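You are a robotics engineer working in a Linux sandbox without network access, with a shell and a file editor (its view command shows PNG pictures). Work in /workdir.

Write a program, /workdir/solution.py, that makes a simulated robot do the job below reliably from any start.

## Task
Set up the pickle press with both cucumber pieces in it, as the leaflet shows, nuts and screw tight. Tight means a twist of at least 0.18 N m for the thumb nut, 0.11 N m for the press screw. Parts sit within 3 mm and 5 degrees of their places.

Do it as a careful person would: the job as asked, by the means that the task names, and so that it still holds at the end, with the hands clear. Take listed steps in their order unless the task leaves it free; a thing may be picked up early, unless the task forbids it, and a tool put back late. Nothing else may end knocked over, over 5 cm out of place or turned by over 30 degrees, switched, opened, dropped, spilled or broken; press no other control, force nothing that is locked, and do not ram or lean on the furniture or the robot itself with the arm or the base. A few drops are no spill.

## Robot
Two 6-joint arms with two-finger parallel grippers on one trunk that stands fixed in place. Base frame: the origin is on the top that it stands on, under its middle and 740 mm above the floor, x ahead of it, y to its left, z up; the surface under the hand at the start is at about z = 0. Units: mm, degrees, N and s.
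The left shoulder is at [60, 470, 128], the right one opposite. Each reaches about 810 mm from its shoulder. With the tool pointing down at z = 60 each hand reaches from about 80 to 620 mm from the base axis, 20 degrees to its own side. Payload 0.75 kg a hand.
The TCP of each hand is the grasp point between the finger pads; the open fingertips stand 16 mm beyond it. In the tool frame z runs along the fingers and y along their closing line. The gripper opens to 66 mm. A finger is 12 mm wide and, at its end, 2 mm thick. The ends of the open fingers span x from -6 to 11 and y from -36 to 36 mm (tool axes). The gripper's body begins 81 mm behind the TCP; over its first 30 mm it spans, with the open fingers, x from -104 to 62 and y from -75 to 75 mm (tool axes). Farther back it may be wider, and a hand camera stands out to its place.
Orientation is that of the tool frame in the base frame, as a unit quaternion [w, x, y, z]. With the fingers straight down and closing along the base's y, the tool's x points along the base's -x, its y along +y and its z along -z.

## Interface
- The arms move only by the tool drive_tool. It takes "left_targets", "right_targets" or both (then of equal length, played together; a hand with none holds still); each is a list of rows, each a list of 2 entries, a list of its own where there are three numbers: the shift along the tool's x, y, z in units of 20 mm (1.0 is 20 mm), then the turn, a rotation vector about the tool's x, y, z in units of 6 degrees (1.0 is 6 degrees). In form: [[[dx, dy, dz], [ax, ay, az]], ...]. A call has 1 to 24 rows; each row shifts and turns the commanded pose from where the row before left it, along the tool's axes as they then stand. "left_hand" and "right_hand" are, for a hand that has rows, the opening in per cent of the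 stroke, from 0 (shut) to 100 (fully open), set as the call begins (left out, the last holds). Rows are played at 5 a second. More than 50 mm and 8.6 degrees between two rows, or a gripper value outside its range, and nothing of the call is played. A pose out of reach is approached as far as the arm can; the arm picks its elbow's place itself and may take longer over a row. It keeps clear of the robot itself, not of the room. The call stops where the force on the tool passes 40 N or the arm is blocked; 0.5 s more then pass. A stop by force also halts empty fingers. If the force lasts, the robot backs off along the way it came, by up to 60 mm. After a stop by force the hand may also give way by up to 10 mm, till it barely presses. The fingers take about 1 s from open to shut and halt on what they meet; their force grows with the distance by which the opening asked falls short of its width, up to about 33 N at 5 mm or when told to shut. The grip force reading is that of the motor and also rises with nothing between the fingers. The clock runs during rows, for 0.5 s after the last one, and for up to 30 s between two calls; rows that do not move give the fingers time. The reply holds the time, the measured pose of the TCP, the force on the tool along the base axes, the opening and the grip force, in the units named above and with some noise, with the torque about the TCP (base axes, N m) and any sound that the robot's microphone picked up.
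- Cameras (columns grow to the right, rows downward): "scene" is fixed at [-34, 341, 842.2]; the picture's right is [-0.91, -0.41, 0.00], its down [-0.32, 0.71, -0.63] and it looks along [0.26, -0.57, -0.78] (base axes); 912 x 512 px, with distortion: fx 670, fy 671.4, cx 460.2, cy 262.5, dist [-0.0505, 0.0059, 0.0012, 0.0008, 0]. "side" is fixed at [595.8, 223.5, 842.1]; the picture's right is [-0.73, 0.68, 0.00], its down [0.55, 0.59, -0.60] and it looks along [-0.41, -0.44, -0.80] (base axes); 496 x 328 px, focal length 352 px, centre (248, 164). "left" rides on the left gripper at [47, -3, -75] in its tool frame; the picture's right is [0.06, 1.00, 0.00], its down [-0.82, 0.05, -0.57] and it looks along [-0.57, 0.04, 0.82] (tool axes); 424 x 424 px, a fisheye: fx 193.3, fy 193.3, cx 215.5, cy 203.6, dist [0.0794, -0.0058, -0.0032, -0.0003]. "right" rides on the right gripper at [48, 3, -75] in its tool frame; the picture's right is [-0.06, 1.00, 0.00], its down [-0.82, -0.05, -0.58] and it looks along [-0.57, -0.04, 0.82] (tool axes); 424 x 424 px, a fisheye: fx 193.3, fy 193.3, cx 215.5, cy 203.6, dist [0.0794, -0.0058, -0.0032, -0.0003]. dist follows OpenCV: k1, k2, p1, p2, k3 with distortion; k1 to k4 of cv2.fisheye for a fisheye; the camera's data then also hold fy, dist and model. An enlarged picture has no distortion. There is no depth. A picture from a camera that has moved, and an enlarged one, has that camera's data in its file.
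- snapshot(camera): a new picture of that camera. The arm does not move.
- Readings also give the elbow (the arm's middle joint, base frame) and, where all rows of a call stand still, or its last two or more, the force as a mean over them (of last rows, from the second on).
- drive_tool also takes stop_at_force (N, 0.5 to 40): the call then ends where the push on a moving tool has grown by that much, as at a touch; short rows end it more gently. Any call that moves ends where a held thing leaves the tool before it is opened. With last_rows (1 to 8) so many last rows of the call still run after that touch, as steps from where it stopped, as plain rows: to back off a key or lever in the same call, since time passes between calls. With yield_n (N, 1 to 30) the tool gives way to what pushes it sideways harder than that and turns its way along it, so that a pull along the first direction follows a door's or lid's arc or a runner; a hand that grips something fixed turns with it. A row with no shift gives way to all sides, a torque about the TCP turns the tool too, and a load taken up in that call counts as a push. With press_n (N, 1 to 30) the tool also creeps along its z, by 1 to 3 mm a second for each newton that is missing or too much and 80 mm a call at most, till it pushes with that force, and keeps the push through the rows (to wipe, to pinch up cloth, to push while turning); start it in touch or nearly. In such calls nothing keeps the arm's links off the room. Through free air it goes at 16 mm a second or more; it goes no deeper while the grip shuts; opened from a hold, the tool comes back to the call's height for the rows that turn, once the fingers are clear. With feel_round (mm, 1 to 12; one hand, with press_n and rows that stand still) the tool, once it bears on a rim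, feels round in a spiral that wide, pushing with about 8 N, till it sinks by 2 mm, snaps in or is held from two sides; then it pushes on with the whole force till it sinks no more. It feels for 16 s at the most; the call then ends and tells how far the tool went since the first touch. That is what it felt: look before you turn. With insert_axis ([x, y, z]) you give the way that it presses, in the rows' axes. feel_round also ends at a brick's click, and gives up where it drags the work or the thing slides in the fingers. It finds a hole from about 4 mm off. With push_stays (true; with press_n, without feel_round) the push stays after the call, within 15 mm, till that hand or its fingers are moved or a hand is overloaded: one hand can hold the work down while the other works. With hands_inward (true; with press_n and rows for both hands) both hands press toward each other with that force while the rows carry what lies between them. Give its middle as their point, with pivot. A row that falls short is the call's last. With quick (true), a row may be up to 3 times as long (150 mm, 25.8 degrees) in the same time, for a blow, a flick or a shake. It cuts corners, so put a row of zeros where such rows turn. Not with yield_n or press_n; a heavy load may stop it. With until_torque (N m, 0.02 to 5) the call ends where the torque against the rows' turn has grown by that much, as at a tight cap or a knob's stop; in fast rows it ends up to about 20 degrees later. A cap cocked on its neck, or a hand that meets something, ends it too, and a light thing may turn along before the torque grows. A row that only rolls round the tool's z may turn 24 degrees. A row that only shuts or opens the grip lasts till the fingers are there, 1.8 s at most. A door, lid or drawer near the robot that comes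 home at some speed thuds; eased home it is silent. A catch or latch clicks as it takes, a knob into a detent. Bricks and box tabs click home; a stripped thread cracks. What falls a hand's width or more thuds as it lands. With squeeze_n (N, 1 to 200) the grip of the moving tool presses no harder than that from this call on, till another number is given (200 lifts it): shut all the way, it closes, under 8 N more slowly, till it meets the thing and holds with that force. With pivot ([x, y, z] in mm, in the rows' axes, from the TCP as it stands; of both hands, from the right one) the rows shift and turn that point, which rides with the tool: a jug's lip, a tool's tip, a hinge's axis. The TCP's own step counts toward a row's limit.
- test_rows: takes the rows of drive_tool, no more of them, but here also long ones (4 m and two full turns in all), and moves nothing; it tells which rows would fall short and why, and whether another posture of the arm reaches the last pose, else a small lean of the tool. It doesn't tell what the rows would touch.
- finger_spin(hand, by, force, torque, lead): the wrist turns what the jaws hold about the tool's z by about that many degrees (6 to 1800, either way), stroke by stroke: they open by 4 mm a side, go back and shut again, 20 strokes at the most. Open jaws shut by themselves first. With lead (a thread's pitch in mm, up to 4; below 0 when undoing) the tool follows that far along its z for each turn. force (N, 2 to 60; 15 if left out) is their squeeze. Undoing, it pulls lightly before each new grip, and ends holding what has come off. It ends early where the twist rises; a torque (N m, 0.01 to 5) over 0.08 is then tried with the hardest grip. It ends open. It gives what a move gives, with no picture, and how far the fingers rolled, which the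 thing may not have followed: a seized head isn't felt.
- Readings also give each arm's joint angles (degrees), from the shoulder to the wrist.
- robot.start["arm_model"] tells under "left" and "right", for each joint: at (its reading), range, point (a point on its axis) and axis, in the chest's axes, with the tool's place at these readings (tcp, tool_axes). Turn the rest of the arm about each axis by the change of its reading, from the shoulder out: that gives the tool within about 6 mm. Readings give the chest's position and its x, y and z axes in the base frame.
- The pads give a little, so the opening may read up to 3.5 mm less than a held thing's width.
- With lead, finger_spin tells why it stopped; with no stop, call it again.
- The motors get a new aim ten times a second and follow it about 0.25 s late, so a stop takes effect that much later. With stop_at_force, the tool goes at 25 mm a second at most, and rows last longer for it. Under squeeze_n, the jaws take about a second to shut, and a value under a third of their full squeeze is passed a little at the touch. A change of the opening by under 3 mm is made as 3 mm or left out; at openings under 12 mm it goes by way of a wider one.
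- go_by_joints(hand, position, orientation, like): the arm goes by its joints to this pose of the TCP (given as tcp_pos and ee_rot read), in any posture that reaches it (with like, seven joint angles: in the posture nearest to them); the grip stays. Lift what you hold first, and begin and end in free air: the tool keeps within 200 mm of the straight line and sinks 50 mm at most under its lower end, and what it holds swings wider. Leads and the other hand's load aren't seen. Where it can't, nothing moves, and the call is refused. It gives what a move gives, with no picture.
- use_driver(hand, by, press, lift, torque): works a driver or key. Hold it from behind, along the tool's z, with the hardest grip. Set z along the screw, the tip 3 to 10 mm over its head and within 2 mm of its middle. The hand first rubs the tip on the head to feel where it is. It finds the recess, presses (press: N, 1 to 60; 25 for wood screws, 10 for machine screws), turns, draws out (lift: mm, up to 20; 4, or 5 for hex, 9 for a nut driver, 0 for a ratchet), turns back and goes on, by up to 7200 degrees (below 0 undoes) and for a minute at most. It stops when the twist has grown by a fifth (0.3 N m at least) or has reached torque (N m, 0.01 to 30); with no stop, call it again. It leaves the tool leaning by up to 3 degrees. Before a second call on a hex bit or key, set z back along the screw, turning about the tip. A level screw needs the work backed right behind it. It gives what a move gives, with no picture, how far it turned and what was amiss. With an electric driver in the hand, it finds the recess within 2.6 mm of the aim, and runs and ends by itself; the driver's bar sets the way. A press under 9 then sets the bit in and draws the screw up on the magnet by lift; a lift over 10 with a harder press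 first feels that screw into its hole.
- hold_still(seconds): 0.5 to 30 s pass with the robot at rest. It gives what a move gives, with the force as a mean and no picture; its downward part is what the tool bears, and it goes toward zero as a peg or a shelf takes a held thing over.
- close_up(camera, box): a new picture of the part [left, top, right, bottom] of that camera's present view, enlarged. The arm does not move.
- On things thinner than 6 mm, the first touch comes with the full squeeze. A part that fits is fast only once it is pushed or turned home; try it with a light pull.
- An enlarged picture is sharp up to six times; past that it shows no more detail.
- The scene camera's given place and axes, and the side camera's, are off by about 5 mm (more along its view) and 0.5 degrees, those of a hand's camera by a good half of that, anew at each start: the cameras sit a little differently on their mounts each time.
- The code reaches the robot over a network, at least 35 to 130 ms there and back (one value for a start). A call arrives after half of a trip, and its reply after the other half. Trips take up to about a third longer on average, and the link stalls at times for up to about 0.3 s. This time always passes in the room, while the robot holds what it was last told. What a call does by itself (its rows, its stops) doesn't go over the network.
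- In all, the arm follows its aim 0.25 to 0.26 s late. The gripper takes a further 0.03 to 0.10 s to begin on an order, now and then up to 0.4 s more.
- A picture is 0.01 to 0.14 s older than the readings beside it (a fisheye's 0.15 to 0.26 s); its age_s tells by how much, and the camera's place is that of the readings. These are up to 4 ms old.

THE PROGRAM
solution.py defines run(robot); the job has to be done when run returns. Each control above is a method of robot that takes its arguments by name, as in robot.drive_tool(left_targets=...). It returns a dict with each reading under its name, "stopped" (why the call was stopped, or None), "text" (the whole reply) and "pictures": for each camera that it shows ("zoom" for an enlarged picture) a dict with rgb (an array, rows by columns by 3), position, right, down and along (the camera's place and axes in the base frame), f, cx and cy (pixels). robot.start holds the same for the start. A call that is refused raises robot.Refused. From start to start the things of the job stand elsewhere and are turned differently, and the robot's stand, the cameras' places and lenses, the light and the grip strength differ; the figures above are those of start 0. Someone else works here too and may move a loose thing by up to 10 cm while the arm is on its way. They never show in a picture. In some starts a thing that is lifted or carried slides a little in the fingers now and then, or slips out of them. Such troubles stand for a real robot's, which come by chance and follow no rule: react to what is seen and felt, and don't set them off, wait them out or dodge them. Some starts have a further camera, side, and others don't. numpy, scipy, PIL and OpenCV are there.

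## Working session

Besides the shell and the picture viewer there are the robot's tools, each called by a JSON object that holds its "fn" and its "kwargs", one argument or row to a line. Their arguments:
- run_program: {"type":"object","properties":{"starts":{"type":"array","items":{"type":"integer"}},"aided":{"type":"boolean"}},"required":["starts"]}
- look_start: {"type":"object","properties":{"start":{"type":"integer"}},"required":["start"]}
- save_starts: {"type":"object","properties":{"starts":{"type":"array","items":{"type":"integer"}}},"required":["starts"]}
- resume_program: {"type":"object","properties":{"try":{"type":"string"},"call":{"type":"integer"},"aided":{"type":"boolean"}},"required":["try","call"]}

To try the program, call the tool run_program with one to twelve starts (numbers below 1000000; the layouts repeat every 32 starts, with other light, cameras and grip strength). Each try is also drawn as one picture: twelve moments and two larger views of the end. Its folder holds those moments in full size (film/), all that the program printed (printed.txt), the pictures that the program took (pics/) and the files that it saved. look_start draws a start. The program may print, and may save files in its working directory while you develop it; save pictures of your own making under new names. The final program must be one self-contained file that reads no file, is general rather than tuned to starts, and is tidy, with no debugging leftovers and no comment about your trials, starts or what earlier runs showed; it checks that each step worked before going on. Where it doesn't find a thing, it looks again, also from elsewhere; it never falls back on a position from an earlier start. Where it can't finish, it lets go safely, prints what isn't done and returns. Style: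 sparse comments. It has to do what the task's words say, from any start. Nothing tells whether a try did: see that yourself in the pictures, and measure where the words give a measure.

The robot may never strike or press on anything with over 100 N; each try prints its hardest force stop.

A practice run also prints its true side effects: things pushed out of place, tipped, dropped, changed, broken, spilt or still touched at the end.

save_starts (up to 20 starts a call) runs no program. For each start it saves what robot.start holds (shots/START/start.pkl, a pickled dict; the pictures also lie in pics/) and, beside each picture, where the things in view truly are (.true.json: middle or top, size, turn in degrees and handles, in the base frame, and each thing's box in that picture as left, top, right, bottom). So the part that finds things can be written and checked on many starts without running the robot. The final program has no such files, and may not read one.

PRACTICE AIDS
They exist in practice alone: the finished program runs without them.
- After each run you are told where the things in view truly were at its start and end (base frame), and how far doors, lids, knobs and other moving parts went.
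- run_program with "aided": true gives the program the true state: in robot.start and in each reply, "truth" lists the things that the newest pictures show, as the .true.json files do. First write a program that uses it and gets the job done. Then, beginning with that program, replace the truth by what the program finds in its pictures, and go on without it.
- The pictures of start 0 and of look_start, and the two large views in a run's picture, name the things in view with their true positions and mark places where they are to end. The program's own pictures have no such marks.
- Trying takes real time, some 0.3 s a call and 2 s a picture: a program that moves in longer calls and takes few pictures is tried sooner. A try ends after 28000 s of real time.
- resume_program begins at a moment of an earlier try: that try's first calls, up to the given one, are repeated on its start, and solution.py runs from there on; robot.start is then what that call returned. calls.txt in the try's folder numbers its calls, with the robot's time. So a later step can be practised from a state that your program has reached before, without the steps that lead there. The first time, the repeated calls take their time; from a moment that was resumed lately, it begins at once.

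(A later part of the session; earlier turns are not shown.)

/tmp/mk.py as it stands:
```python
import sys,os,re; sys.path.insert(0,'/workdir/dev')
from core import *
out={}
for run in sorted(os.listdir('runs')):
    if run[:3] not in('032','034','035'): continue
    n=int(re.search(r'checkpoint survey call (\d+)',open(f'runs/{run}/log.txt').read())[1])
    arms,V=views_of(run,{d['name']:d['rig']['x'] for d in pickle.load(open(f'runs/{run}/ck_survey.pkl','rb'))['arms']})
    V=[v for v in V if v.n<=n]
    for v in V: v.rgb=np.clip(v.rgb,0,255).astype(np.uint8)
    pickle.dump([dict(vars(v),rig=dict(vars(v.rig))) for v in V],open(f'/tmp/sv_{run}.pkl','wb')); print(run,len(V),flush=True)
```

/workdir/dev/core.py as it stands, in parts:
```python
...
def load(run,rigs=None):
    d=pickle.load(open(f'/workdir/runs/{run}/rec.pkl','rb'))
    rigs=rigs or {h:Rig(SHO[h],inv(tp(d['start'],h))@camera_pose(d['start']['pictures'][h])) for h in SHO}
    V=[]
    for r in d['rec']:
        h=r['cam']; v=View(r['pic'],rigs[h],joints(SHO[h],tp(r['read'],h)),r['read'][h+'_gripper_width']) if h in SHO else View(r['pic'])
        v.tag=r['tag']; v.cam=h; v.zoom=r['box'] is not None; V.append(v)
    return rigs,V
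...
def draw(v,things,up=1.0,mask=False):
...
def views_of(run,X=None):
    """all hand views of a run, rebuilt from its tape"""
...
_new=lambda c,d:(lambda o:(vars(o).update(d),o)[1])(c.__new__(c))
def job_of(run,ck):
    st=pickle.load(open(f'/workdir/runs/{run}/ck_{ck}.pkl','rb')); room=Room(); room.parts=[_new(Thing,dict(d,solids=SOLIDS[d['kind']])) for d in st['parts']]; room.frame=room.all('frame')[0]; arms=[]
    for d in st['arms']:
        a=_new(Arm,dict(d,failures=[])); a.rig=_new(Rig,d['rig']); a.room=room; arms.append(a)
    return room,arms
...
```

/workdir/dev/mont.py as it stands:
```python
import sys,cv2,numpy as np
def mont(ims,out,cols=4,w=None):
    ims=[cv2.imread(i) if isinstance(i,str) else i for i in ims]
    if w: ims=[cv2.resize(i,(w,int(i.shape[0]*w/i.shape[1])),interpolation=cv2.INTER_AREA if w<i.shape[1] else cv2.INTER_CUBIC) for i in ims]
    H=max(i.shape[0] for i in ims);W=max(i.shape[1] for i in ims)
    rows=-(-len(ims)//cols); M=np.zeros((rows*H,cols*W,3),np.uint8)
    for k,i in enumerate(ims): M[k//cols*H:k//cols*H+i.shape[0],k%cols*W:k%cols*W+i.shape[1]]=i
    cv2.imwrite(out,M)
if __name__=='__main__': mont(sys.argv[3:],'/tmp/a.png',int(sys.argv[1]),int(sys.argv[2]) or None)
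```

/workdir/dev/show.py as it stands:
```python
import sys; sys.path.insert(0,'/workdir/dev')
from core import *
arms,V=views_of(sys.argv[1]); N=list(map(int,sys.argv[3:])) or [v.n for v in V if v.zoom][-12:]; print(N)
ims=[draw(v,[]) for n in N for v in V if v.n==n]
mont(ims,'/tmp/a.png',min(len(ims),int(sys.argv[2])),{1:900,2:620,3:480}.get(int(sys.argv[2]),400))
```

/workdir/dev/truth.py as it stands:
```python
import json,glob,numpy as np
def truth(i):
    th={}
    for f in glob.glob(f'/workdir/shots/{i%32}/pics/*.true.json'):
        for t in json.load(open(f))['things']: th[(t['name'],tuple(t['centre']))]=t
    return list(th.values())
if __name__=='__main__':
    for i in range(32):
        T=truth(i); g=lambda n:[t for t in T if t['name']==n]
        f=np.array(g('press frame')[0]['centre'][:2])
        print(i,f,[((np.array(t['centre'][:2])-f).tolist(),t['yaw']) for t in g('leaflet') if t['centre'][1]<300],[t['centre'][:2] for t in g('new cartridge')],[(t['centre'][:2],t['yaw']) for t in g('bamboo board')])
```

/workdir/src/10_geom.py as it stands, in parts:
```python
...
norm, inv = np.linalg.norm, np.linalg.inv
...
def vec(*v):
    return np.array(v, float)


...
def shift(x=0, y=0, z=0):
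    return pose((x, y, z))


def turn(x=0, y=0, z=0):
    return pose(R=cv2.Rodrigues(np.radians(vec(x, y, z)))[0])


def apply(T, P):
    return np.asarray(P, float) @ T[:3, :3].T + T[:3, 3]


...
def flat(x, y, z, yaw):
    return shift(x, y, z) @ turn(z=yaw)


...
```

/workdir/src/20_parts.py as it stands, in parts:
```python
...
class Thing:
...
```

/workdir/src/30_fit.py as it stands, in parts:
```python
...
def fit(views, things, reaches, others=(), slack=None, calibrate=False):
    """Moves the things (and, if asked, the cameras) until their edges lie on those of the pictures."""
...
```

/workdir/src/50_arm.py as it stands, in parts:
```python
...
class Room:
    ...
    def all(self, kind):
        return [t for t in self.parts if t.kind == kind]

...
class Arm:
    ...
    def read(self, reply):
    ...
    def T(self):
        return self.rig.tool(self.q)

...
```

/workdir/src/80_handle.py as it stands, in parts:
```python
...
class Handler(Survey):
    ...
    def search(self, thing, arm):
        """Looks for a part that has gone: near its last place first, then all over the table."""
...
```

View /tmp/a.png

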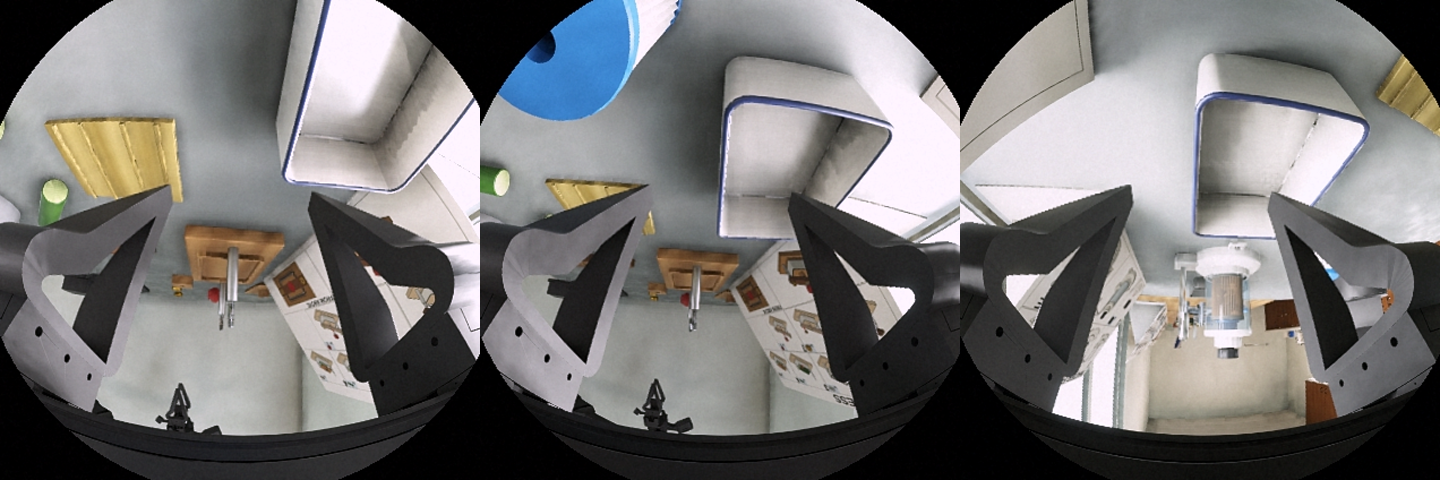

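```bash
cd /workdir && ls runs/049_start126/film/; cat > /tmp/t4.py <<'E'
import sys; sys.path.insert(0,'/workdir/dev')
from core import *
run='049_start126'
arms,V=views_of(run)
room,A=job_of(run,'survey')
c=room.all('cartridge')
ims=[draw(v,c,1.5) for v in V if v.n in (53,60,65)]
mont(ims,'/tmp/a.png',3,560)
E
python3 /tmp/t4.py
```

```text
00_0s.png
01_26s.png
02_68s.png
03_93s.png
04_149s.png
05_197s.png
06_282s.png
07_356s.png
08_445s.png
09_562s.png
10_781s.png
11_878s.png
```

View /tmp/a.png

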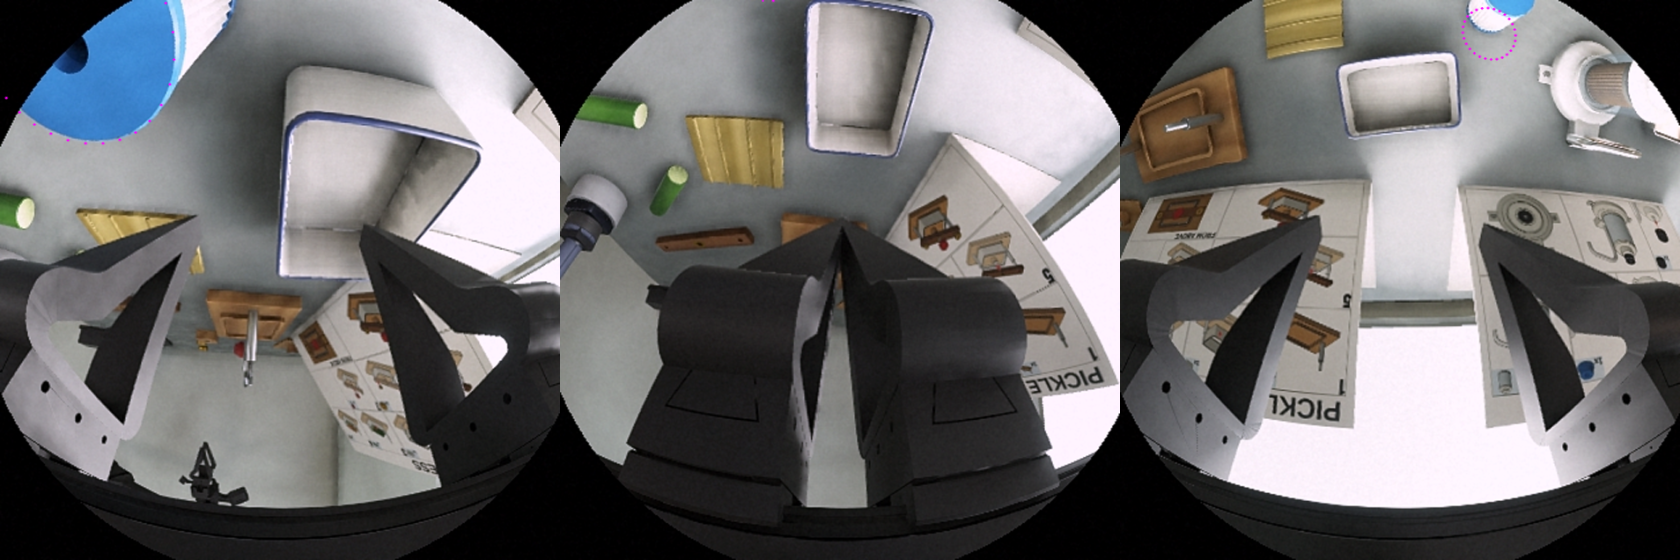

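```bash
cd /workdir && python3 dev/show.py 049_start129 3 115 116 118 119 122 123
```

```text
[115, 116, 118, 119, 122, 123]
```

View /tmp/a.png

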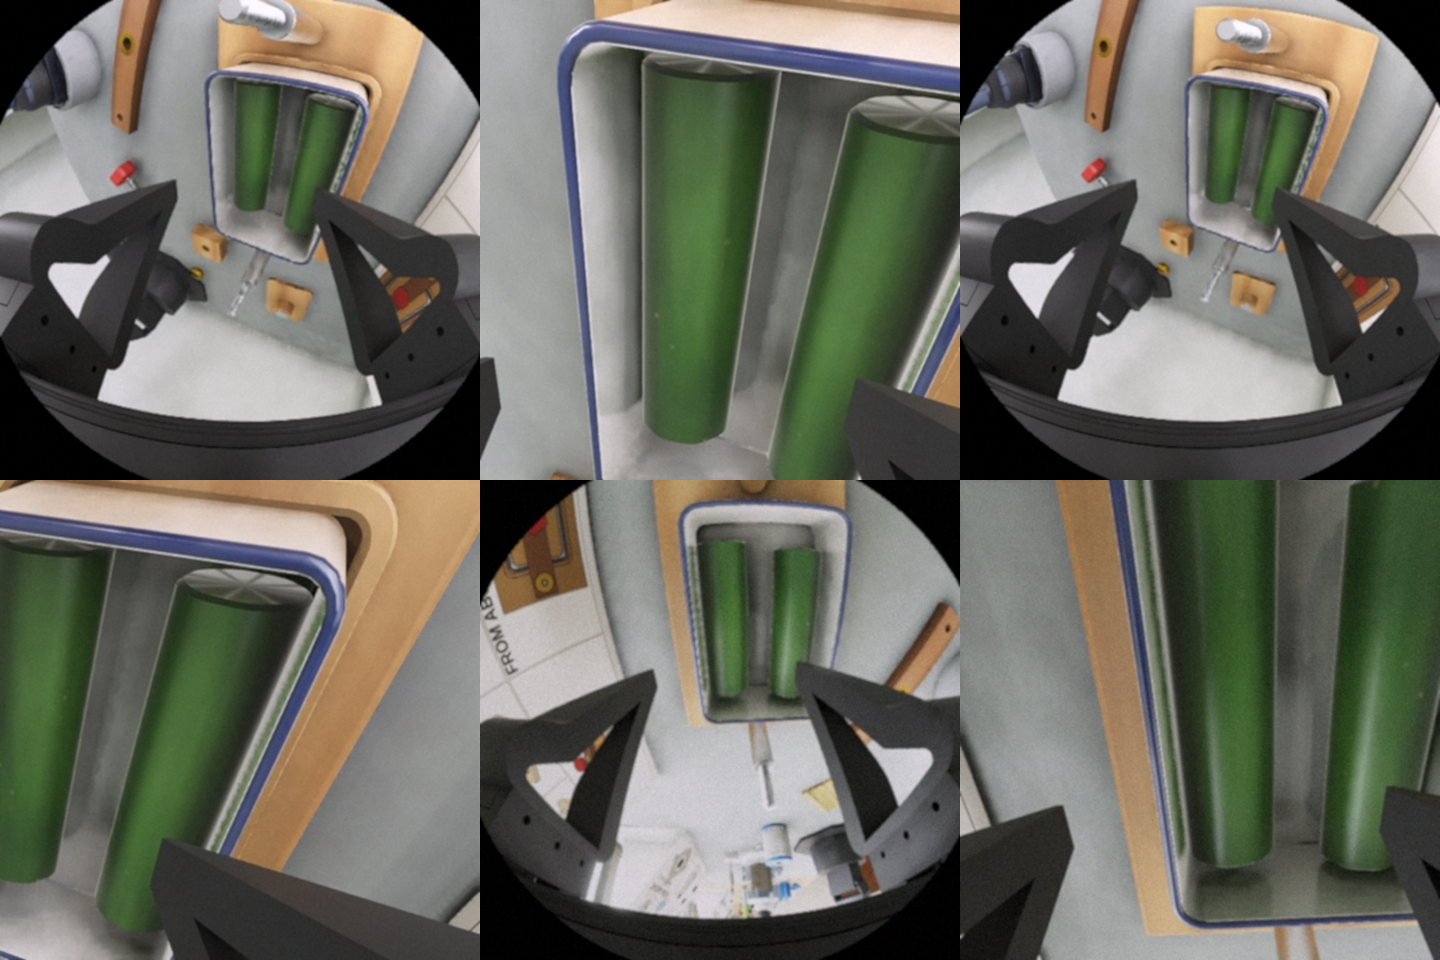

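```bash
cd /workdir && cat > /tmp/t5.py <<'E'
import sys,re,os; sys.path.insert(0,'/workdir/dev')
from core import *
out=[]
for run in sorted(os.listdir('/workdir/runs')):
    if run[:3] not in('046','049'): continue
    L=open(f'/workdir/runs/{run}/log.txt').read().splitlines()
    arms,V=views_of(run); room,A=job_of(run,'seat_dish'); rel=inv(room.frame.T)@room.all('dish')[0].T
    for i,l in enumerate(L):
        if 'check #' in l and 'cucumber' in L[i-1] and 'refit' in L[i-1]:
            n=int(re.search(r'#(\d+)',L[i-1])[1]); m=re.search(r'cucumber \[([^\]]*)\] h(\S+) t(\S+) s(\S+)',L[i-1])
            f=[x for x in L[:i] if 'True frame' in x][-1]; g=re.search(r'frame \[([^\]]*)\] h(\S+)',f)
            F=flat(*map(float,g[1].split()),float(g[2])); vs=[v for v in V if v.n in(n-1,n)]
            for v in vs: v.rgb=np.uint8(np.clip(v.rgb,0,255)); 
            out.append((run,n,F,F@rel,np.array(m[1].split(),float),float(m[2]),float(m[3]),m[4],[dict(vars(v),rig=dict(vars(v.rig))) for v in vs]))
pickle.dump(out,open('/tmp/cuc.pkl','wb')); print(len(out))
E
python3 /tmp/t5.py
cat > /tmp/t6.py <<'E'
import sys,re,os; sys.path.insert(0,'/workdir/dev')
from core import *
from core import _new
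for run,n,F,D,p,h,t,s,vs in pickle.load(open('/tmp/cuc.pkl','rb')):
    vs=[_new(View,dict(d,rgb=np.float32(d['rgb']),rig=_new(Rig,d['rig']))) for d in vs]
    others=[Thing('frame',F),Thing('dish',D)]; x,y,z=apply(inv(D),p); res=[]
    for yy in (np.clip(y,-23,23),np.copysign(12,y)):
        c=Thing('cucumber',D@shift(0,yy,19)@turn(y=90),vec(8,8,0.1,0.1,0.1,4))
        fit(vs,[c],np.geomspace(8,1.1,5),others); res.append(f'{apply(inv(D),c.p)} {c.support:.2f}/{c.seen}')
    print(run[-3:],n,vec(x,y,z),s,'|',' | '.join(res))
E
python3 /tmp/t6.py
```

```text
73
111 105 [ -4.61 -11.01  18.3 ] 0.97/195 | [ -4.63 -10.93  18.98] 0.97/192 | [ -4.62 -10.93  18.98] 0.97/192
111 114 [  0.05 -21.24  17.59] 0.95/193 | [  0.17 -21.17  18.97] 0.92/184 | [ 0.1  -9.35 19.  ] 0.43/87
111 143 [ 2.59 21.03 17.97] 0.96/174 | [ 4.1  20.76 18.98] 0.91/161 | [ 4.1  20.76 18.97] 0.91/160
111 146 [  0.07 -24.85  14.45] 0.73/100 | [  3.18 -25.    19.  ] 0.96/87 | [  4.64 -14.72  19.  ] 0.15/21
112 91 [  0.28 -22.2   18.54] 0.88/175 | [  0.17 -22.12  18.96] 0.82/165 | [  0.54 -12.8   19.  ] 0.28/55
112 141 [ 5.11 23.47 18.37] 0.99/198 | [ 5.04 23.36 18.93] 0.96/192 | [ 5.04 23.35 18.9 ] 0.96/192
112 144 [  1.87 -24.7   19.07] 0.93/153 | [  2.18 -24.69  19.  ] 0.87/116 | [ 2.31 -9.96 18.99] 0.30/61
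113 99 [  4.8  -18.53  17.21] 0.99/178 | [  8.54 -17.65  19.01] 0.87/72 | [  9.05 -17.    19.03] 0.59/49
113 125 [ 4.65 20.5  17.8 ] 0.97/195 | [ 4.59 20.21 18.97] 0.87/174 | [ 4.59 20.21 18.95] 0.87/174
113 128 [ 10.74 -23.92  17.3 ] 0.80/139 | [  9.76 -24.21  19.01] 0.79/119 | [  4.98 -11.3   19.01] 0.27/53
114 99 [  1.76 -16.15  16.02] 0.90/183 | [  5.08 -15.11  18.99] 0.73/148 | [  5.12 -15.06  18.99] 0.75/153
114 123 [ 2.89 27.12 16.57] 0.88/166 | [ 1.71 26.4  18.98] 0.76/152 | [ 1.62  5.52 19.01] 0.08/17
114 126 [  8.44 -23.57  21.77] 0.94/136 | [  8.24 -23.67  19.03] 0.85/137 | [ 8.64 -9.84 19.03] 0.29/49
115 94 [  1.21 -18.79  16.61] 0.73/147 | [  1.05 -17.62  18.98] 0.61/123 | [  1.05 -17.62  18.98] 0.61/123
115 122 [ 4.66 26.68 17.2 ] 0.99/127 | [ 4.77 26.32 18.98] 0.92/127 | [ 0.51 13.31 19.  ] 0.10/21
115 125 [  0.99 -23.93  20.94] 0.81/83 | [  1.05 -23.83  18.99] 0.68/86 | [  0.51 -11.71  19.  ] 0.20/31
116 98 [  1.41 -17.74  14.79] 0.97/190 | [  2.04 -16.6   18.99] 0.75/152 | [  2.66 -16.59  18.99] 0.74/150
116 122 [ 0.54 19.15 17.94] 0.98/197 | [ 0.36 18.94 18.95] 0.90/184 | [ 0.36 18.94 18.95] 0.90/184
116 125 [  5.85 -23.71  17.41] 0.98/124 | [  5.35 -23.8   19.  ] 0.91/116 | [ 5.19 -6.68 19.01] 0.16/27
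117 100 [  5.   -23.9   16.99] 0.91/186 | [  5.21 -23.43  18.99] 0.75/153 | [  5.11 -12.25  19.  ] 0.17/34
117 138 [ 0.12 20.7  18.11] 0.98/197 | [ 0.09 20.51 18.94] 0.92/184 | [ 0.09 20.51 18.94] 0.92/184
117 141 [  5.41 -23.79  21.76] 0.77/111 | [  4.97 -23.35  18.98] 0.72/121 | [ 4.41 -8.82 19.  ] 0.20/40
118 97 [  2.09 -21.13  18.21] 0.90/180 | [  2.   -20.9   18.96] 0.86/173 | [  2.14 -12.07  19.01] 0.44/87
118 120 [ 1.69 18.99 16.63] 0.91/186 | [-0.48 18.4  18.97] 0.70/141 | [-0.43 18.39 18.96] 0.71/142
118 123 [  5.48 -23.77  16.79] 0.87/129 | [  3.64 -24.07  19.02] 0.68/113 | [  6.05 -11.86  19.02] 0.25/50
119 103 [ -1.64 -20.05  17.39] 0.76/152 | [ -1.9  -19.39  18.96] 0.70/141 | [ -1.9  -19.36  18.97] 0.70/140
119 140 [ 4.92 22.57 17.22] 0.99/199 | [ 4.87 22.06 18.99] 0.81/165 | [ 4.87 22.06 18.98] 0.81/165
119 143 [  0.63 -24.42  17.33] 0.91/105 | [  0.68 -24.73  19.  ] 0.88/105 | [ 0.79 -9.15 19.  ] 0.18/33
120 108 [-1.56 18.7  16.78] 0.92/181 | [-5.27 18.   18.96] 0.98/173 | [-2.13 18.17 18.98] 0.80/161
120 132 [ -0.03 -22.74  17.17] 0.98/197 | [ -0.1  -22.43  18.98] 0.82/165 | [ -0.   -21.43  18.97] 0.60/121
120 135 [-4.26 24.25 19.56] 0.87/110 | [-4.45 24.21 19.01] 0.74/121 | [-4.14  8.63 19.  ] 0.25/47
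121 99 [  5.37 -20.52  18.38] 0.95/191 | [  5.5  -20.29  18.96] 0.85/174 | [  5.59 -18.79  18.99] 0.55/112
121 124 [ 1.8  21.49 16.66] 0.99/198 | [ 1.77 20.94 18.98] 0.80/162 | [ 1.74 20.94 18.98] 0.80/162
121 127 [  6.05 -23.58  20.06] 0.91/153 | [  5.04 -23.46  18.99] 0.86/143 | [ 5.94 -8.47 19.  ] 0.23/45
122 100 [-2.15 22.1  15.27] 0.64/126 | [-1.46 20.27 19.  ] 0.46/93 | [-2.56 10.63 19.01] 0.36/73
122 120 [ -1.72 -23.13  17.13] 0.99/199 | [ -1.68 -22.81  18.99] 0.81/163 | [ -1.86 -17.45  19.01] 0.32/65
122 123 [-0.81 23.32 20.51] 0.87/152 | [-0.79 23.1  19.01] 0.70/119 | [-0.5  10.37 19.  ] 0.27/50
123 127 [  0.67 -24.23  15.36] 0.82/161 | [ -0.3  -22.98  18.98] 0.62/127 | [  0.77 -11.87  19.  ] 0.36/73
123 148 [ 1.5  22.04 15.88] 0.89/180 | [-1.51 21.14 18.97] 0.70/141 | [ 1.12 21.16 18.99] 0.72/144
123 151 [  0.36 -23.4   18.49] 0.70/117 | [  1.64 -23.49  19.01] 0.73/124 | [ 3.25 -8.18 19.02] 0.24/48
124 101 [  5.19 -15.89  17.44] 0.92/183 | [  6.06 -15.37  18.97] 0.79/158 | [  6.06 -15.37  18.97] 0.79/158
124 141 [ 3.04 24.51 16.93] 0.96/193 | [ 3.08 24.11 18.99] 0.70/141 | [ 1.72 24.1  19.  ] 0.67/134
124 144 [  5.15 -24.12  22.68] 0.79/119 | [  7.93 -23.63  19.01] 0.92/157 | [  8.12 -14.23  19.  ] 0.17/31
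125 95 [-3.72 22.53 16.9 ] 0.81/166 | [-2.92 22.11 18.98] 0.64/130 | [-2.82 11.73 19.  ] 0.41/81
125 118 [ -5.94 -25.38  15.63] 0.90/183 | [ -1.88 -24.4   18.98] 0.68/135 | [ -4.42 -14.38  18.99] 0.05/10
125 121 [-8.19 22.95 14.93] 0.73/121 | [-4.35 23.48 18.99] 0.64/109 | [-5.96 11.27 18.99] 0.23/45
126 118 [ 0.79 21.69 16.23] 0.81/163 | [ 0.71 20.57 18.98] 0.60/121 | [ 0.56 15.2  19.  ] 0.23/45
126 143 [ -1.42 -25.7   17.05] 0.95/190 | [ -1.37 -25.33  18.99] 0.81/162 | [ -1.07 -19.69  19.01] 0.27/54
126 146 [-1.48 23.21 19.95] 0.93/159 | [-1.17 23.23 19.01] 0.89/150 | [-0.99  8.67 19.01] 0.17/32
127 102 [ -6.29 -20.63  17.55] 0.82/164 | [ -7.03 -20.18  18.94] 0.72/144 | [-6.19 -9.25 18.98] 0.41/82
127 128 [ 4.24 27.45 16.74] 0.91/106 | [ 0.7  26.76 18.98] 0.80/157 | [ 4.11  5.41 19.03] 0.20/40
127 131 [ -7.46 -22.    21.58] 0.79/129 | [ -4.02 -21.74  18.99] 0.87/141 | [-3.07 -8.65 18.99] 0.27/48
128 95 [  1.34 -23.46  15.81] 0.85/170 | [  1.4  -22.57  18.99] 0.71/143 | [  1.26 -12.93  19.  ] 0.26/51
128 115 [-0.34 25.05 16.82] 1.00/201 | [-0.41 24.66 18.99] 0.81/163 | [-0.29 17.71 19.  ] 0.30/61
128 118 [  1.41 -24.14  18.82] 0.90/129 | [  0.86 -24.16  18.98] 0.78/127 | [  1.39 -10.43  19.  ] 0.32/62
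129 93 [  2.5  -23.15  18.  ] 0.94/190 | [  3.01 -22.92  18.96] 0.89/178 | [  2.83 -18.56  18.99] 0.40/80
129 116 [ 2.94 25.95 15.3 ] 0.95/178 | [ 6.9  24.94 18.97] 0.87/149 | [ 7.15 20.24 18.97] 0.39/68
129 119 [ 17.35 -24.15  35.42] 0.77/125 | [  3.33 -22.28  19.01] 0.83/131 | [  4.85 -13.77  18.99] 0.12/19
131 104 [ 0.66 24.31 16.59] 0.94/190 | [ 0.34 23.49 18.99] 0.65/133 | [ 0.38 14.13 19.  ] 0.24/49
131 149 [ -3.17 -26.39  15.8 ] 0.96/142 | [ -2.92 -25.6   18.99] 0.73/146 | [ -2.03 -17.76  18.99] 0.08/16
131 152 [-0.02 24.34 18.65] 0.83/126 | [ 0.61 24.39 18.99] 0.82/113 | [ 0.16  9.05 18.99] 0.29/58
132 99 [  3.21 -18.85  18.56] 0.81/161 | [  3.14 -18.69  18.94] 0.77/153 | [  2.97 -13.85  19.  ] 0.25/50
132 151 [ 1.16 23.48 18.79] 0.97/195 | [ 0.64 23.44 18.98] 0.98/199 | [ 0.72 21.82 18.94] 0.50/103
132 154 [  4.8  -24.34  17.92] 0.67/104 | [  5.12 -24.38  19.  ] 0.69/111 | [  6.39 -11.98  18.99] 0.32/52
133 99 [  2.37 -22.86  16.42] 0.87/174 | [  2.34 -21.95  18.99] 0.80/161 | [  2.48 -11.74  19.01] 0.22/44
133 125 [ 2.94 19.94 15.76] 0.90/183 | [-0.36 18.98 18.98] 0.78/157 | [-0.35 18.98 18.95] 0.78/157
133 128 [  5.8  -23.91  16.52] 0.87/103 | [  2.97 -24.38  19.02] 0.76/94 | [  5.14 -10.13  19.02] 0.17/33
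134 100 [  2.83 -21.43  21.25] 0.86/172 | [  2.54 -22.29  19.03] 0.84/168 | [  2.68 -13.67  19.01] 0.41/83
134 138 [ 1.92 21.34 17.89] 1.00/200 | [ 1.93 21.35 18.98] 0.94/190 | [ 1.91 21.34 18.96] 0.94/190
134 141 [  1.95 -24.42  20.97] 0.93/119 | [  2.7  -24.19  18.99] 0.74/124 | [  2.77 -11.64  19.01] 0.24/45
140 103 [  2.49 -20.01  16.15] 0.81/162 | [  2.56 -19.    18.99] 0.67/133 | [  1.59 -13.35  19.01] 0.21/43
140 152 [ 1.16 26.09 16.81] 0.92/186 | [-1.51 25.38 18.96] 0.76/155 | [ 1.95  3.67 19.02] 0.21/42
140 155 [  5.05 -22.15  19.49] 0.81/140 | [  5.52 -22.1   19.03] 0.82/142 | [ 5.16 -6.37 19.01] 0.24/49
```

```bash
cd /workdir && awk -F'[][]' '$2+0>238 && $2+0<345' runs/049_start128/log.txt | cut -c1-170; cat dev/lidoff.py
```

```text
[ 240.1]   sink True [-0.57 -0.1  -2.46] F [1.1 2.1 3.2]
[ 240.1]   lower #109 [ 0.57  0.1   1.46 -0.09 -0.29 -0.04] F [1.1 2.1 3.2]
[ 245.6]   refit #115 True frame [ 392.94 -170.71    0.49] h89.8 t0.4 s0.98/95
[ 245.6]   refit #115 True cucumber [ 367.19 -171.     39.69] h89.6 t89.5 s1.00/201
[ 245.6]   check #115 [-4.57  0.28 -2.21  0.27 -5.38 -0.05]
[ 247.6]   refit #118 True frame [ 393.11 -170.75   -0.12] h89.7 t0.2 s0.95/117
[ 247.6]   refit #118 True cucumber [ 416.56 -169.61   41.1 ] h90.3 t93.0 s0.90/129
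[ 247.6]   check #118 [ 0.7  -0.04 -0.2  -3.46 -0.03  0.23]
[ 248.8] == checkpoint load_cucumbers call 119
[ 248.8] PLAN lid [ 367.17 -449.35   -0.31] right final=True cost 0.8 lean 0 G [-1.88  0.68 28.  ] goal [ 392.52 -170.95   56.28] tilt 0>0
[ 256.2]   refit #123 True lid [ 368.12 -448.04    0.36] h161.0 t0.1 s1.00/218
[ 260.9]   picked #126 w 28.7 off [-0.92  0.11  0.03 -0.2  -0.19  0.21]
[ 269.3]   refit #131 True lid [ 400.22 -146.27   89.76] h-90.1 t2.0 s1.00/167
[ 269.3]   inspect #131 w 28.7 off [-2.15  0.36  0.03 -0.22 -2.22 -0.14] lid [ 400.22 -146.27   89.76] h-90.1 t2.0 s1.00/167
[ 269.3]   refit #132 True frame [ 392.43 -170.56    0.37] h89.7 t0.2 s0.97/137
[ 269.3]   refit #132 True dish [ 391.34 -171.12   22.3 ] h89.7 t0.2 s1.00/103
[ 273.2]   settle [-0.22 -0.47 -2.06] -> [ 0.42 -0.23  1.03  0.12 -0.29 -0.06] 1 True
[ 274.6]   sink True [ 0.77  0.28 -0.25] F [-2.8 -1.5 -0.4]
[ 276.2]   sink True [-1.2   0.1  -2.08] F [4.8 5.4 0.7]
[ 276.2]   lower #136 [ 1.2  -0.1   1.08  0.08 -0.19  0.08] F [4.8 5.4 0.7]
[ 283.5]   settle [-1.2  0.1  0. ] -> [ 0.82  0.25 -0.69 -0.14 -0.08 -0.01] 6 False
[ 287.9]   refit #147 True frame [ 392.93 -170.33    0.5 ] h89.6 t0.3 s0.91/199
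[ 287.9]   refit #147 True dish [ 391.42 -170.96   22.63] h90.0 t0.1 s1.00/93
[ 287.9]   refit #147 True lid [ 390.75 -171.3    56.11] h-90.1 t0.2 s1.00/228
[ 287.9]   check #147 [-0.69 -0.3  -0.52  0.14  0.05 -0.1 ]
[ 289.1] == checkpoint lay_lid call 148
[ 289.1] PLAN yoke [ 266.77 -195.45   -0.22] right final=True cost 1.0 lean 0 G [20.  0. 19.] goal [ 392.19 -171.05   92.24] tilt 0>0
[ 292.9]   refit #151 True yoke [ 267.04 -194.51    0.4 ] h96.5 t0.1 s1.00/334
[ 297.5]   picked #154 w 33.3 off [-1.48  0.01 -0.51 -0.06 -0.17 -0.02]
[ 302.4]   refit #158 True yoke [ 393.01 -171.5   145.82] h90.5 t0.4 s0.79/178
[ 302.4]   inspect #158 w 33.3 off [-1.44  0.1  -0.99 -0.04 -0.37 -0.28] yoke [ 393.01 -171.5   145.82] h90.5 t0.4 s0.79/178
[ 302.4]   refit #158 True frame [ 392.71 -170.96   -0.3 ] h89.7 t0.1 s0.94/89
[ 307.2]   settle [-0.63 -0.81 -1.73] -> [ 0.14 -0.34  0.95 -0.01 -0.35  0.11] 2 True
[ 308.6]   sink True [ 0.93  0.1  -1.62] F [1.6 0.9 1.9]
[ 310.6]   sink True [ 0.8   0.55 -1.62] F [ 1.3 -0.1  2.6]
[ 310.6]   lower #163 [-0.8  -0.55  0.62 -0.09  0.24  0.06] F [ 1.3 -0.1  2.6]
[ 315.0]   refit #168 True frame [ 392.56 -170.28   -0.21] h89.7 t0.0 s0.98/171
[ 315.0]   refit #168 True yoke [ 391.82 -171.74   92.21] h89.7 t0.1 s0.76/246
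[ 315.0]   check #168 [-0.79 -1.43  0.42 -0.14 -0.   -0.04]
[ 316.4] == checkpoint fit_yoke call 169
[ 316.4] PLAN nut [ 161.47 -302.72   -0.16] right final=True cost 3.2 lean 4 G [ 1.42  2.45 21.19] goal [393.04 -80.33 114.83] tilt 0>0
[ 323.9]   refit #172 True nut [ 162.06 -301.91   -0.15] h-8.8 t0.0 s1.00/80
[ 328.4]   picked #175 w 26.4 off [-1.1   0.1  -0.21 -0.29 -0.22 -0.23]
[ 334.8]   refit #179 True nut [405.46 -58.72 139.59] h-0.5 t2.9 s0.89/54
[ 334.8]   inspect #179 w 26.1 off [-2.28  0.23 -0.81 -0.06 -0.1  -0.19] nut [405.46 -58.72 139.59] h-0.5 t2.9 s0.89/54
[ 334.8]   refit #180 True frame [ 392.01 -170.88    0.07] h89.7 t0.1 s1.00/163
[ 338.6]   settle [-0.6  -0.74 -2.74] -> [-0.41  0.35 -1.23 -0.13  0.36  0.29] 1 True
[ 341.9]   sink True [-0.48 -1.03 -1.97] F [-1.3 -2.4  0.8]
[ 344.7]   sink True [-0.74 -1.   -2.97] F [1.7 1.  1.5]
[ 344.7]   lower #186 [ 0.74  1.    1.97 -0.49  0.32 -0.25] F [1.7 1.  1.5]
import sys,pickle,numpy as np
def tape(run):
    out=[]
    with open(f'/workdir/runs/{run}/tape.pkl','rb') as f:
        while True:
            try: out.append(pickle.load(f))
            except EOFError: return out
for run in sys.argv[1:]:
    out=[]; last=None; t=0
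    for n,(name,k,r) in enumerate([x for x in tape(run) if 'refused' not in x[2]]):
        t=r.get('time',t); tr=r.get('truth'); tr=tr if isinstance(tr,list) else (tr or {}).get('things',[]); d={x['name']:x for x in tr}
        if 'drop lid' in d and 'enamel dish' in d and abs(d['drop lid']['centre'][2]-71)<2:
            a=np.radians(d['enamel dish']['yaw']); v=np.subtract(d['drop lid']['centre'],d['enamel dish']['centre'])[:2]
            out.append((t,v@(np.cos(a),np.sin(a)),v@(-np.sin(a),np.cos(a)),(d['drop lid']['yaw']-d['enamel dish']['yaw']+90)%180-90))
    if out:
        o=np.array(out); print(run,' | '.join('t%.0f %.1f %.1f %.1f°'%tuple(c.mean(0)) for c in np.array_split(o,5) if len(c)),'| end',o[-3:].mean(0)[1:].round(1))
```

```bash
cd /workdir && cat > dev/lidtrace.py <<'E'
import sys,re,os; sys.path.insert(0,'/workdir/dev')
from core import *
for run in sys.argv[1:]:
    L=open(f'/workdir/runs/{run}/log.txt').read().splitlines()
    arms,V=views_of(run); room,A=job_of(run,'fit_yoke'); F0=room.frame.T
    n0=int([l for l in L if 'checkpoint load_cuc' in l][0].split()[-1]); n1=int([l for l in L if 'checkpoint lay_lid' in l][0].split()[-1]); out=[]
    for l in L:
        g=re.search(r'\[ *([\d.]+)\] +refit #(\d+) True frame \[([^\]]*)\] h(\S+) t\S+ s([\d.]+)',l)
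        if g and int(g[2])>=n1-2 and float(g[5])>0.75:
            n=int(g[2]); F=flat(*map(float,g[3].split()),float(g[4])); ch=F@inv(F0)
            vs=[v for v in V if v.n in(n-1,n) and not v.zoom][-1:]
            P={k:Thing(k,ch@room.all(k)[0].T,vec(4,4,1,.3,.3,2)) for k in('frame','dish','lid','yoke')}
            oth=[P[k] for k in P if k!='yoke' or n>n1+15]
            P['lid'].T=P['dish'].T@shift(z=34)
            fit(vs,[P['frame'],P['dish'],P['lid']],(4,3,2,1.5,1.1),oth)
            if P['lid'].seen>25 and P['dish'].seen>25: out.append(f"{float(g[1]):.0f}: dish {apply(inv(P['frame'].T),P['dish'].p)[:2].round(1)} lid {apply(inv(P['dish'].T),P['lid'].p).round(1)} {P['lid'].support:.2f}")
    print(run,*out,sep='\n  ')
E
python3 dev/lidtrace.py 049_start128 049_start126 049_start132
```

```text
049_start128
  288: dish [-0.7  1.5] lid [-0.3  0.6 33.4] 1.00
  302: dish [-0.6  0.9] lid [ 0.2  0.7 33.8] 0.30
  315: dish [-1.1  0.8] lid [ 0.2  0.7 33.8] 1.00
  349: dish [-0.5  0.8] lid [-0.3  1.1 33.3] 1.00
  472: dish [-0.8  1.3] lid [-0.5  1.  34.8] 0.78
  529: dish [-1.1  1.7] lid [ 0.6  0.1 34. ] 0.94
  637: dish [-1.   1.8] lid [ 1.3  0.2 33.9] 1.00
  690: dish [-1.2  1. ] lid [-0.5  1.8 35.8] 0.92
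  771: dish [-0.6  1.3] lid [ 0.2  2.6 34.9] 0.71
049_start126
  339: dish [-1.   2.1] lid [-0.8  1.1 33.5] 0.95
  356: dish [-1.   1.1] lid [-3.3  1.1 34.2] 0.27
  376: dish [-1.5  0.8] lid [-0.9  0.6 34. ] 1.00
  415: dish [0.  1.2] lid [-1.2  1.4 34.8] 0.64
  521: dish [0.1 2.8] lid [-1.1  2.9 34.4] 0.58
  555: dish [-1.3  1. ] lid [-1.8  1.7 34.7] 0.59
  676: dish [-1.3  1.1] lid [-1.6  2.  34.7] 0.50
  872: dish [-1.2  1.2] lid [-0.5  2.5 34.1] 0.62
049_start132
  351: dish [-0.9  1.2] lid [ 1.3 -1.3 34.4] 1.00
  369: dish [-0.9  1.5] lid [ 2.  -1.5 33.2] 0.31
  383: dish [-1.2  1.7] lid [ 1.3 -1.6 34. ] 0.52
  402: dish [-1.1  1. ] lid [ 1.4 -1.3 34.6] 1.00
  670: dish [ 0.3 -1.1] lid [ 1.1  0.9 34.2] 0.85
  739: dish [-1.5  2.7] lid [ 1.9 -2.5 33.5] 0.81
  871: dish [-1.9  1.6] lid [ 2.5 -1.9 35. ] 0.83
  905: dish [-2.4  0.3] lid [ 1.6 -0.1 35. ] 0.75
  1022: dish [-0.9  1.5] lid [ 0.4 -1.6 33.8] 0.69
```

```bash
cd /workdir && awk -F'[][]' '$2+0>630' runs/049_start128/log.txt | cut -c1-150 | grep -v settle; cat > /tmp/t7.py <<'E'
import sys,re,os; sys.path.insert(0,'/workdir/dev')
from core import *
run='049_start128'
arms,V=views_of(run); room,A=job_of(run,'tighten_nuts'); ims=[]
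for v in V:
    if v.n>365 and not v.zoom:
        P={k:Thing(k,room.all(k)[0].T,vec(4,4,1,.3,.3,2)) for k in('frame','dish','lid','yoke')}
        P['lid'].T=P['dish'].T@shift(z=34); oth=list(P.values())
        fit([v],[P['dish']],(6,4,3,2,1.5,1.1),oth); P['lid'].T=P['dish'].T@shift(z=34); P['lid'].sigma=vec(4,4,.1,.1,.1,2)
        fit([v],[P['lid']],(4,3,2,1.5,1.1),oth)
        print(v.n,v.cam,apply(inv(P['dish'].T),P['lid'].p).round(1),f"{P['lid'].support:.2f}/{P['lid'].seen} {P['dish'].support:.2f}/{P['dish'].seen}")
        if v.n in(369,407) or v is [w for w in V if not w.zoom][-1]: ims.append(draw(v,[],3)[:800,250:1050])
mont(ims,'/tmp/a.png',3,560)
E
python3 /tmp/t7.py
```

```text
[ 632.6]   TIGHTEN #370 True q5 27 M 0.3 lag 1.87 w 25.7
[ 637.2]   refit #375 True frame [ 388.36 -171.94    0.44] h93.5 t0.1 s1.00/146
[ 637.2]   refit #375 True nut [ 394.13 -261.76  107.72] h-41.5 t0.1 s0.99/79
[ 637.2]   check #375 [ 0.03  0.01  0.41 -0.    0.01  0.  ]
[ 638.4] == checkpoint tighten_nuts call 376
[ 638.4] PLAN screw [ 364.88 -334.14   20.62] right final=True cost 5.0 lean 28 G [1.24 0.   4.06] goal [ 387.9  -173.27  154.86] tilt 90>0
[ 646.9]   refit #380 True screw [ 366.69 -332.67   20.79] h173.9 t90.7 s0.87/106
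[ 651.4]   picked #383 w 40.3 off [-1.71 -0.01 -0.43 -0.14  0.02 -0.33]
[ 661.6]   refit #388 True screw [ 389.12 -171.97  172.99] h-117.1 t4.5 s0.85/80
[ 661.6]   inspect #388 w 40.3 off [-2.55 -0.9   1.16 -0.17 -5.01 -0.24] screw [ 389.12 -171.97  172.99] h-117.1 t4.5 s0.85/80
[ 661.6]   refit #388 True frame [ 388.65 -170.84    0.84] h93.5 t0.1 s0.69/25
[ 661.6]   refit #388 True yoke [ 388.43 -171.68   91.55] h93.1 t0.2 s0.58/64
[ 666.5]   refit #391 True screw [ 388.67 -173.82  169.78] h1.4 t2.4 s0.91/72
[ 671.2]   witness #392 off [-0.4  -1.64  0.8  -1.01  0.44  1.59] screw [ 388.46 -174.12  168.68] h3.3 t2.5 s0.91/72
[ 680.9]   sink True [-0.61  0.3  -1.37] F [-7.5 -7.9  2.2]
[ 680.9]   lower #400 [ 2.16 -0.15 -0.16 -0.18  1.73 -0.83] F [-7.5 -7.9  2.2]
[ 685.2]   refit #405 True frame [ 388.72 -169.48   -0.04] h93.6 t0.3 s0.67/38
[ 685.2]   refit #405 True yoke [ 389.22 -170.26   91.08] h93.6 t0.3 s0.58/57
[ 690.1]   refit #407 True frame [ 388.19 -172.32   -0.99] h93.7 t0.3 s1.00/188
[ 690.1]   FIND_FRAME #407 frame [ 388.19 -172.32   -0.99] h93.7 t0.3 s1.00/188
[ 690.1]   refit #407 True screw [ 388.28 -172.6   154.76] h20.3 t0.4 s0.84/111
[ 690.1]   check #407 [ 0.1   0.98  1.48  0.03  0.1  -0.  ]
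[ 699.4]   refit #410 True screw [ 388.28 -171.99  154.49] h-34.3 t0.0 s0.63/17
[ 703.0]   refit #413 True screw [ 388.69 -171.84  154.09] h158.0 t0.0 s0.50/15
[ 710.7]   stroke False [ 389.75 -170.51  160.37] q5 161 M -0.01 w 40.3 F [-1.9 -3.1  2.3]
[ 714.7]   refit #419 True screw [ 388.6  -172.26  150.24] h164.5 t0.0 s0.75/24
[ 721.8]   stroke False [ 389.23 -172.22  156.59] q5 161 M 0.02 w 40.6 F [-4.3 -2.   7.1]
[ 725.8]   refit #425 True screw [ 390.01 -171.7   146.81] h86.5 t0.0 s0.81/25
[ 733.0]   stroke False [ 388.84 -172.21  152.39] q5 162 M 0.01 w 41.2 F [-1.1 -1.5  1.8]
[ 737.0]   refit #431 True screw [ 389.17 -171.54  143.15] h-69.2 t0.0 s0.68/21
[ 743.8]   stroke False [ 389.22 -172.13  148.01] q5 161 M 0.06 w 40.9 F [-5.6 -4.6  1.2]
[ 747.8]   refit #436 True screw [ 389.69 -171.7   139.39] h146.8 t0.0 s0.84/27
[ 754.8] STOPPED drive_tool stopped in row 13 (right hand): the torque grew by the amount asked; the commanded pose is now the measured one
[ 754.8]   stroke True [ 389.52 -171.53  147.88] q5 -10 M -0.22 w 40.3 F [1.9 2.3 4.9]
[ 758.3]   refit #444 True screw [ 388.3  -171.99  137.52] h66.4 t0.0 s0.65/20
[ 766.7]   TIGHTEN #453 True q5 9 M 0.57 lag 2.21 w 40.6
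[ 771.2]   refit #458 True frame [ 388.77 -171.49    0.01] h93.8 t0.1 s0.98/157
[ 771.2]   refit #458 True yoke [ 388.35 -172.42   92.13] h93.5 t0.2 s0.61/50
[ 771.2]   refit #458 True screw [ 390.6  -171.09  132.68] h26.2 t0.6 s0.77/40
[ 771.2]   check #458 [  2.18   1.2   -5.54   0.57   0.69 116.5 ]
[ 772.6] == checkpoint tighten_screw call 459
[ 775.4] wall 1038
374 right [ 0.   0.2 34. ] 0.86/51 0.95/59
379 right [-0.  0. 34.] 0.00/0 1.00/9
387 right [-0.8  0.4 34. ] 0.93/14 0.85/17
390 left [ 0.6  1.1 34. ] 1.00/10 1.00/49
404 right [-0.9  0.8 34. ] 1.00/11 0.96/27
407 right [-0.4  2.  34. ] 0.92/68 0.89/74
410 right [ 0.3  1.9 34. ] 0.64/46 0.78/63
413 right [ 0.1  2.3 34. ] 0.65/41 0.68/52
419 right [ 0.2  2.7 34. ] 0.85/45 0.62/45
425 right [ 0.3  2.9 34. ] 0.91/40 0.65/47
431 right [ 0.   2.9 34. ] 0.98/40 0.70/50
436 right [-0.6 -1.6 34. ] 1.00/35 0.46/32
444 right [-0.1  0.8 34. ] 0.75/42 0.71/52
457 right [ 0.1  2.6 34. ] 0.75/53 0.90/73
```

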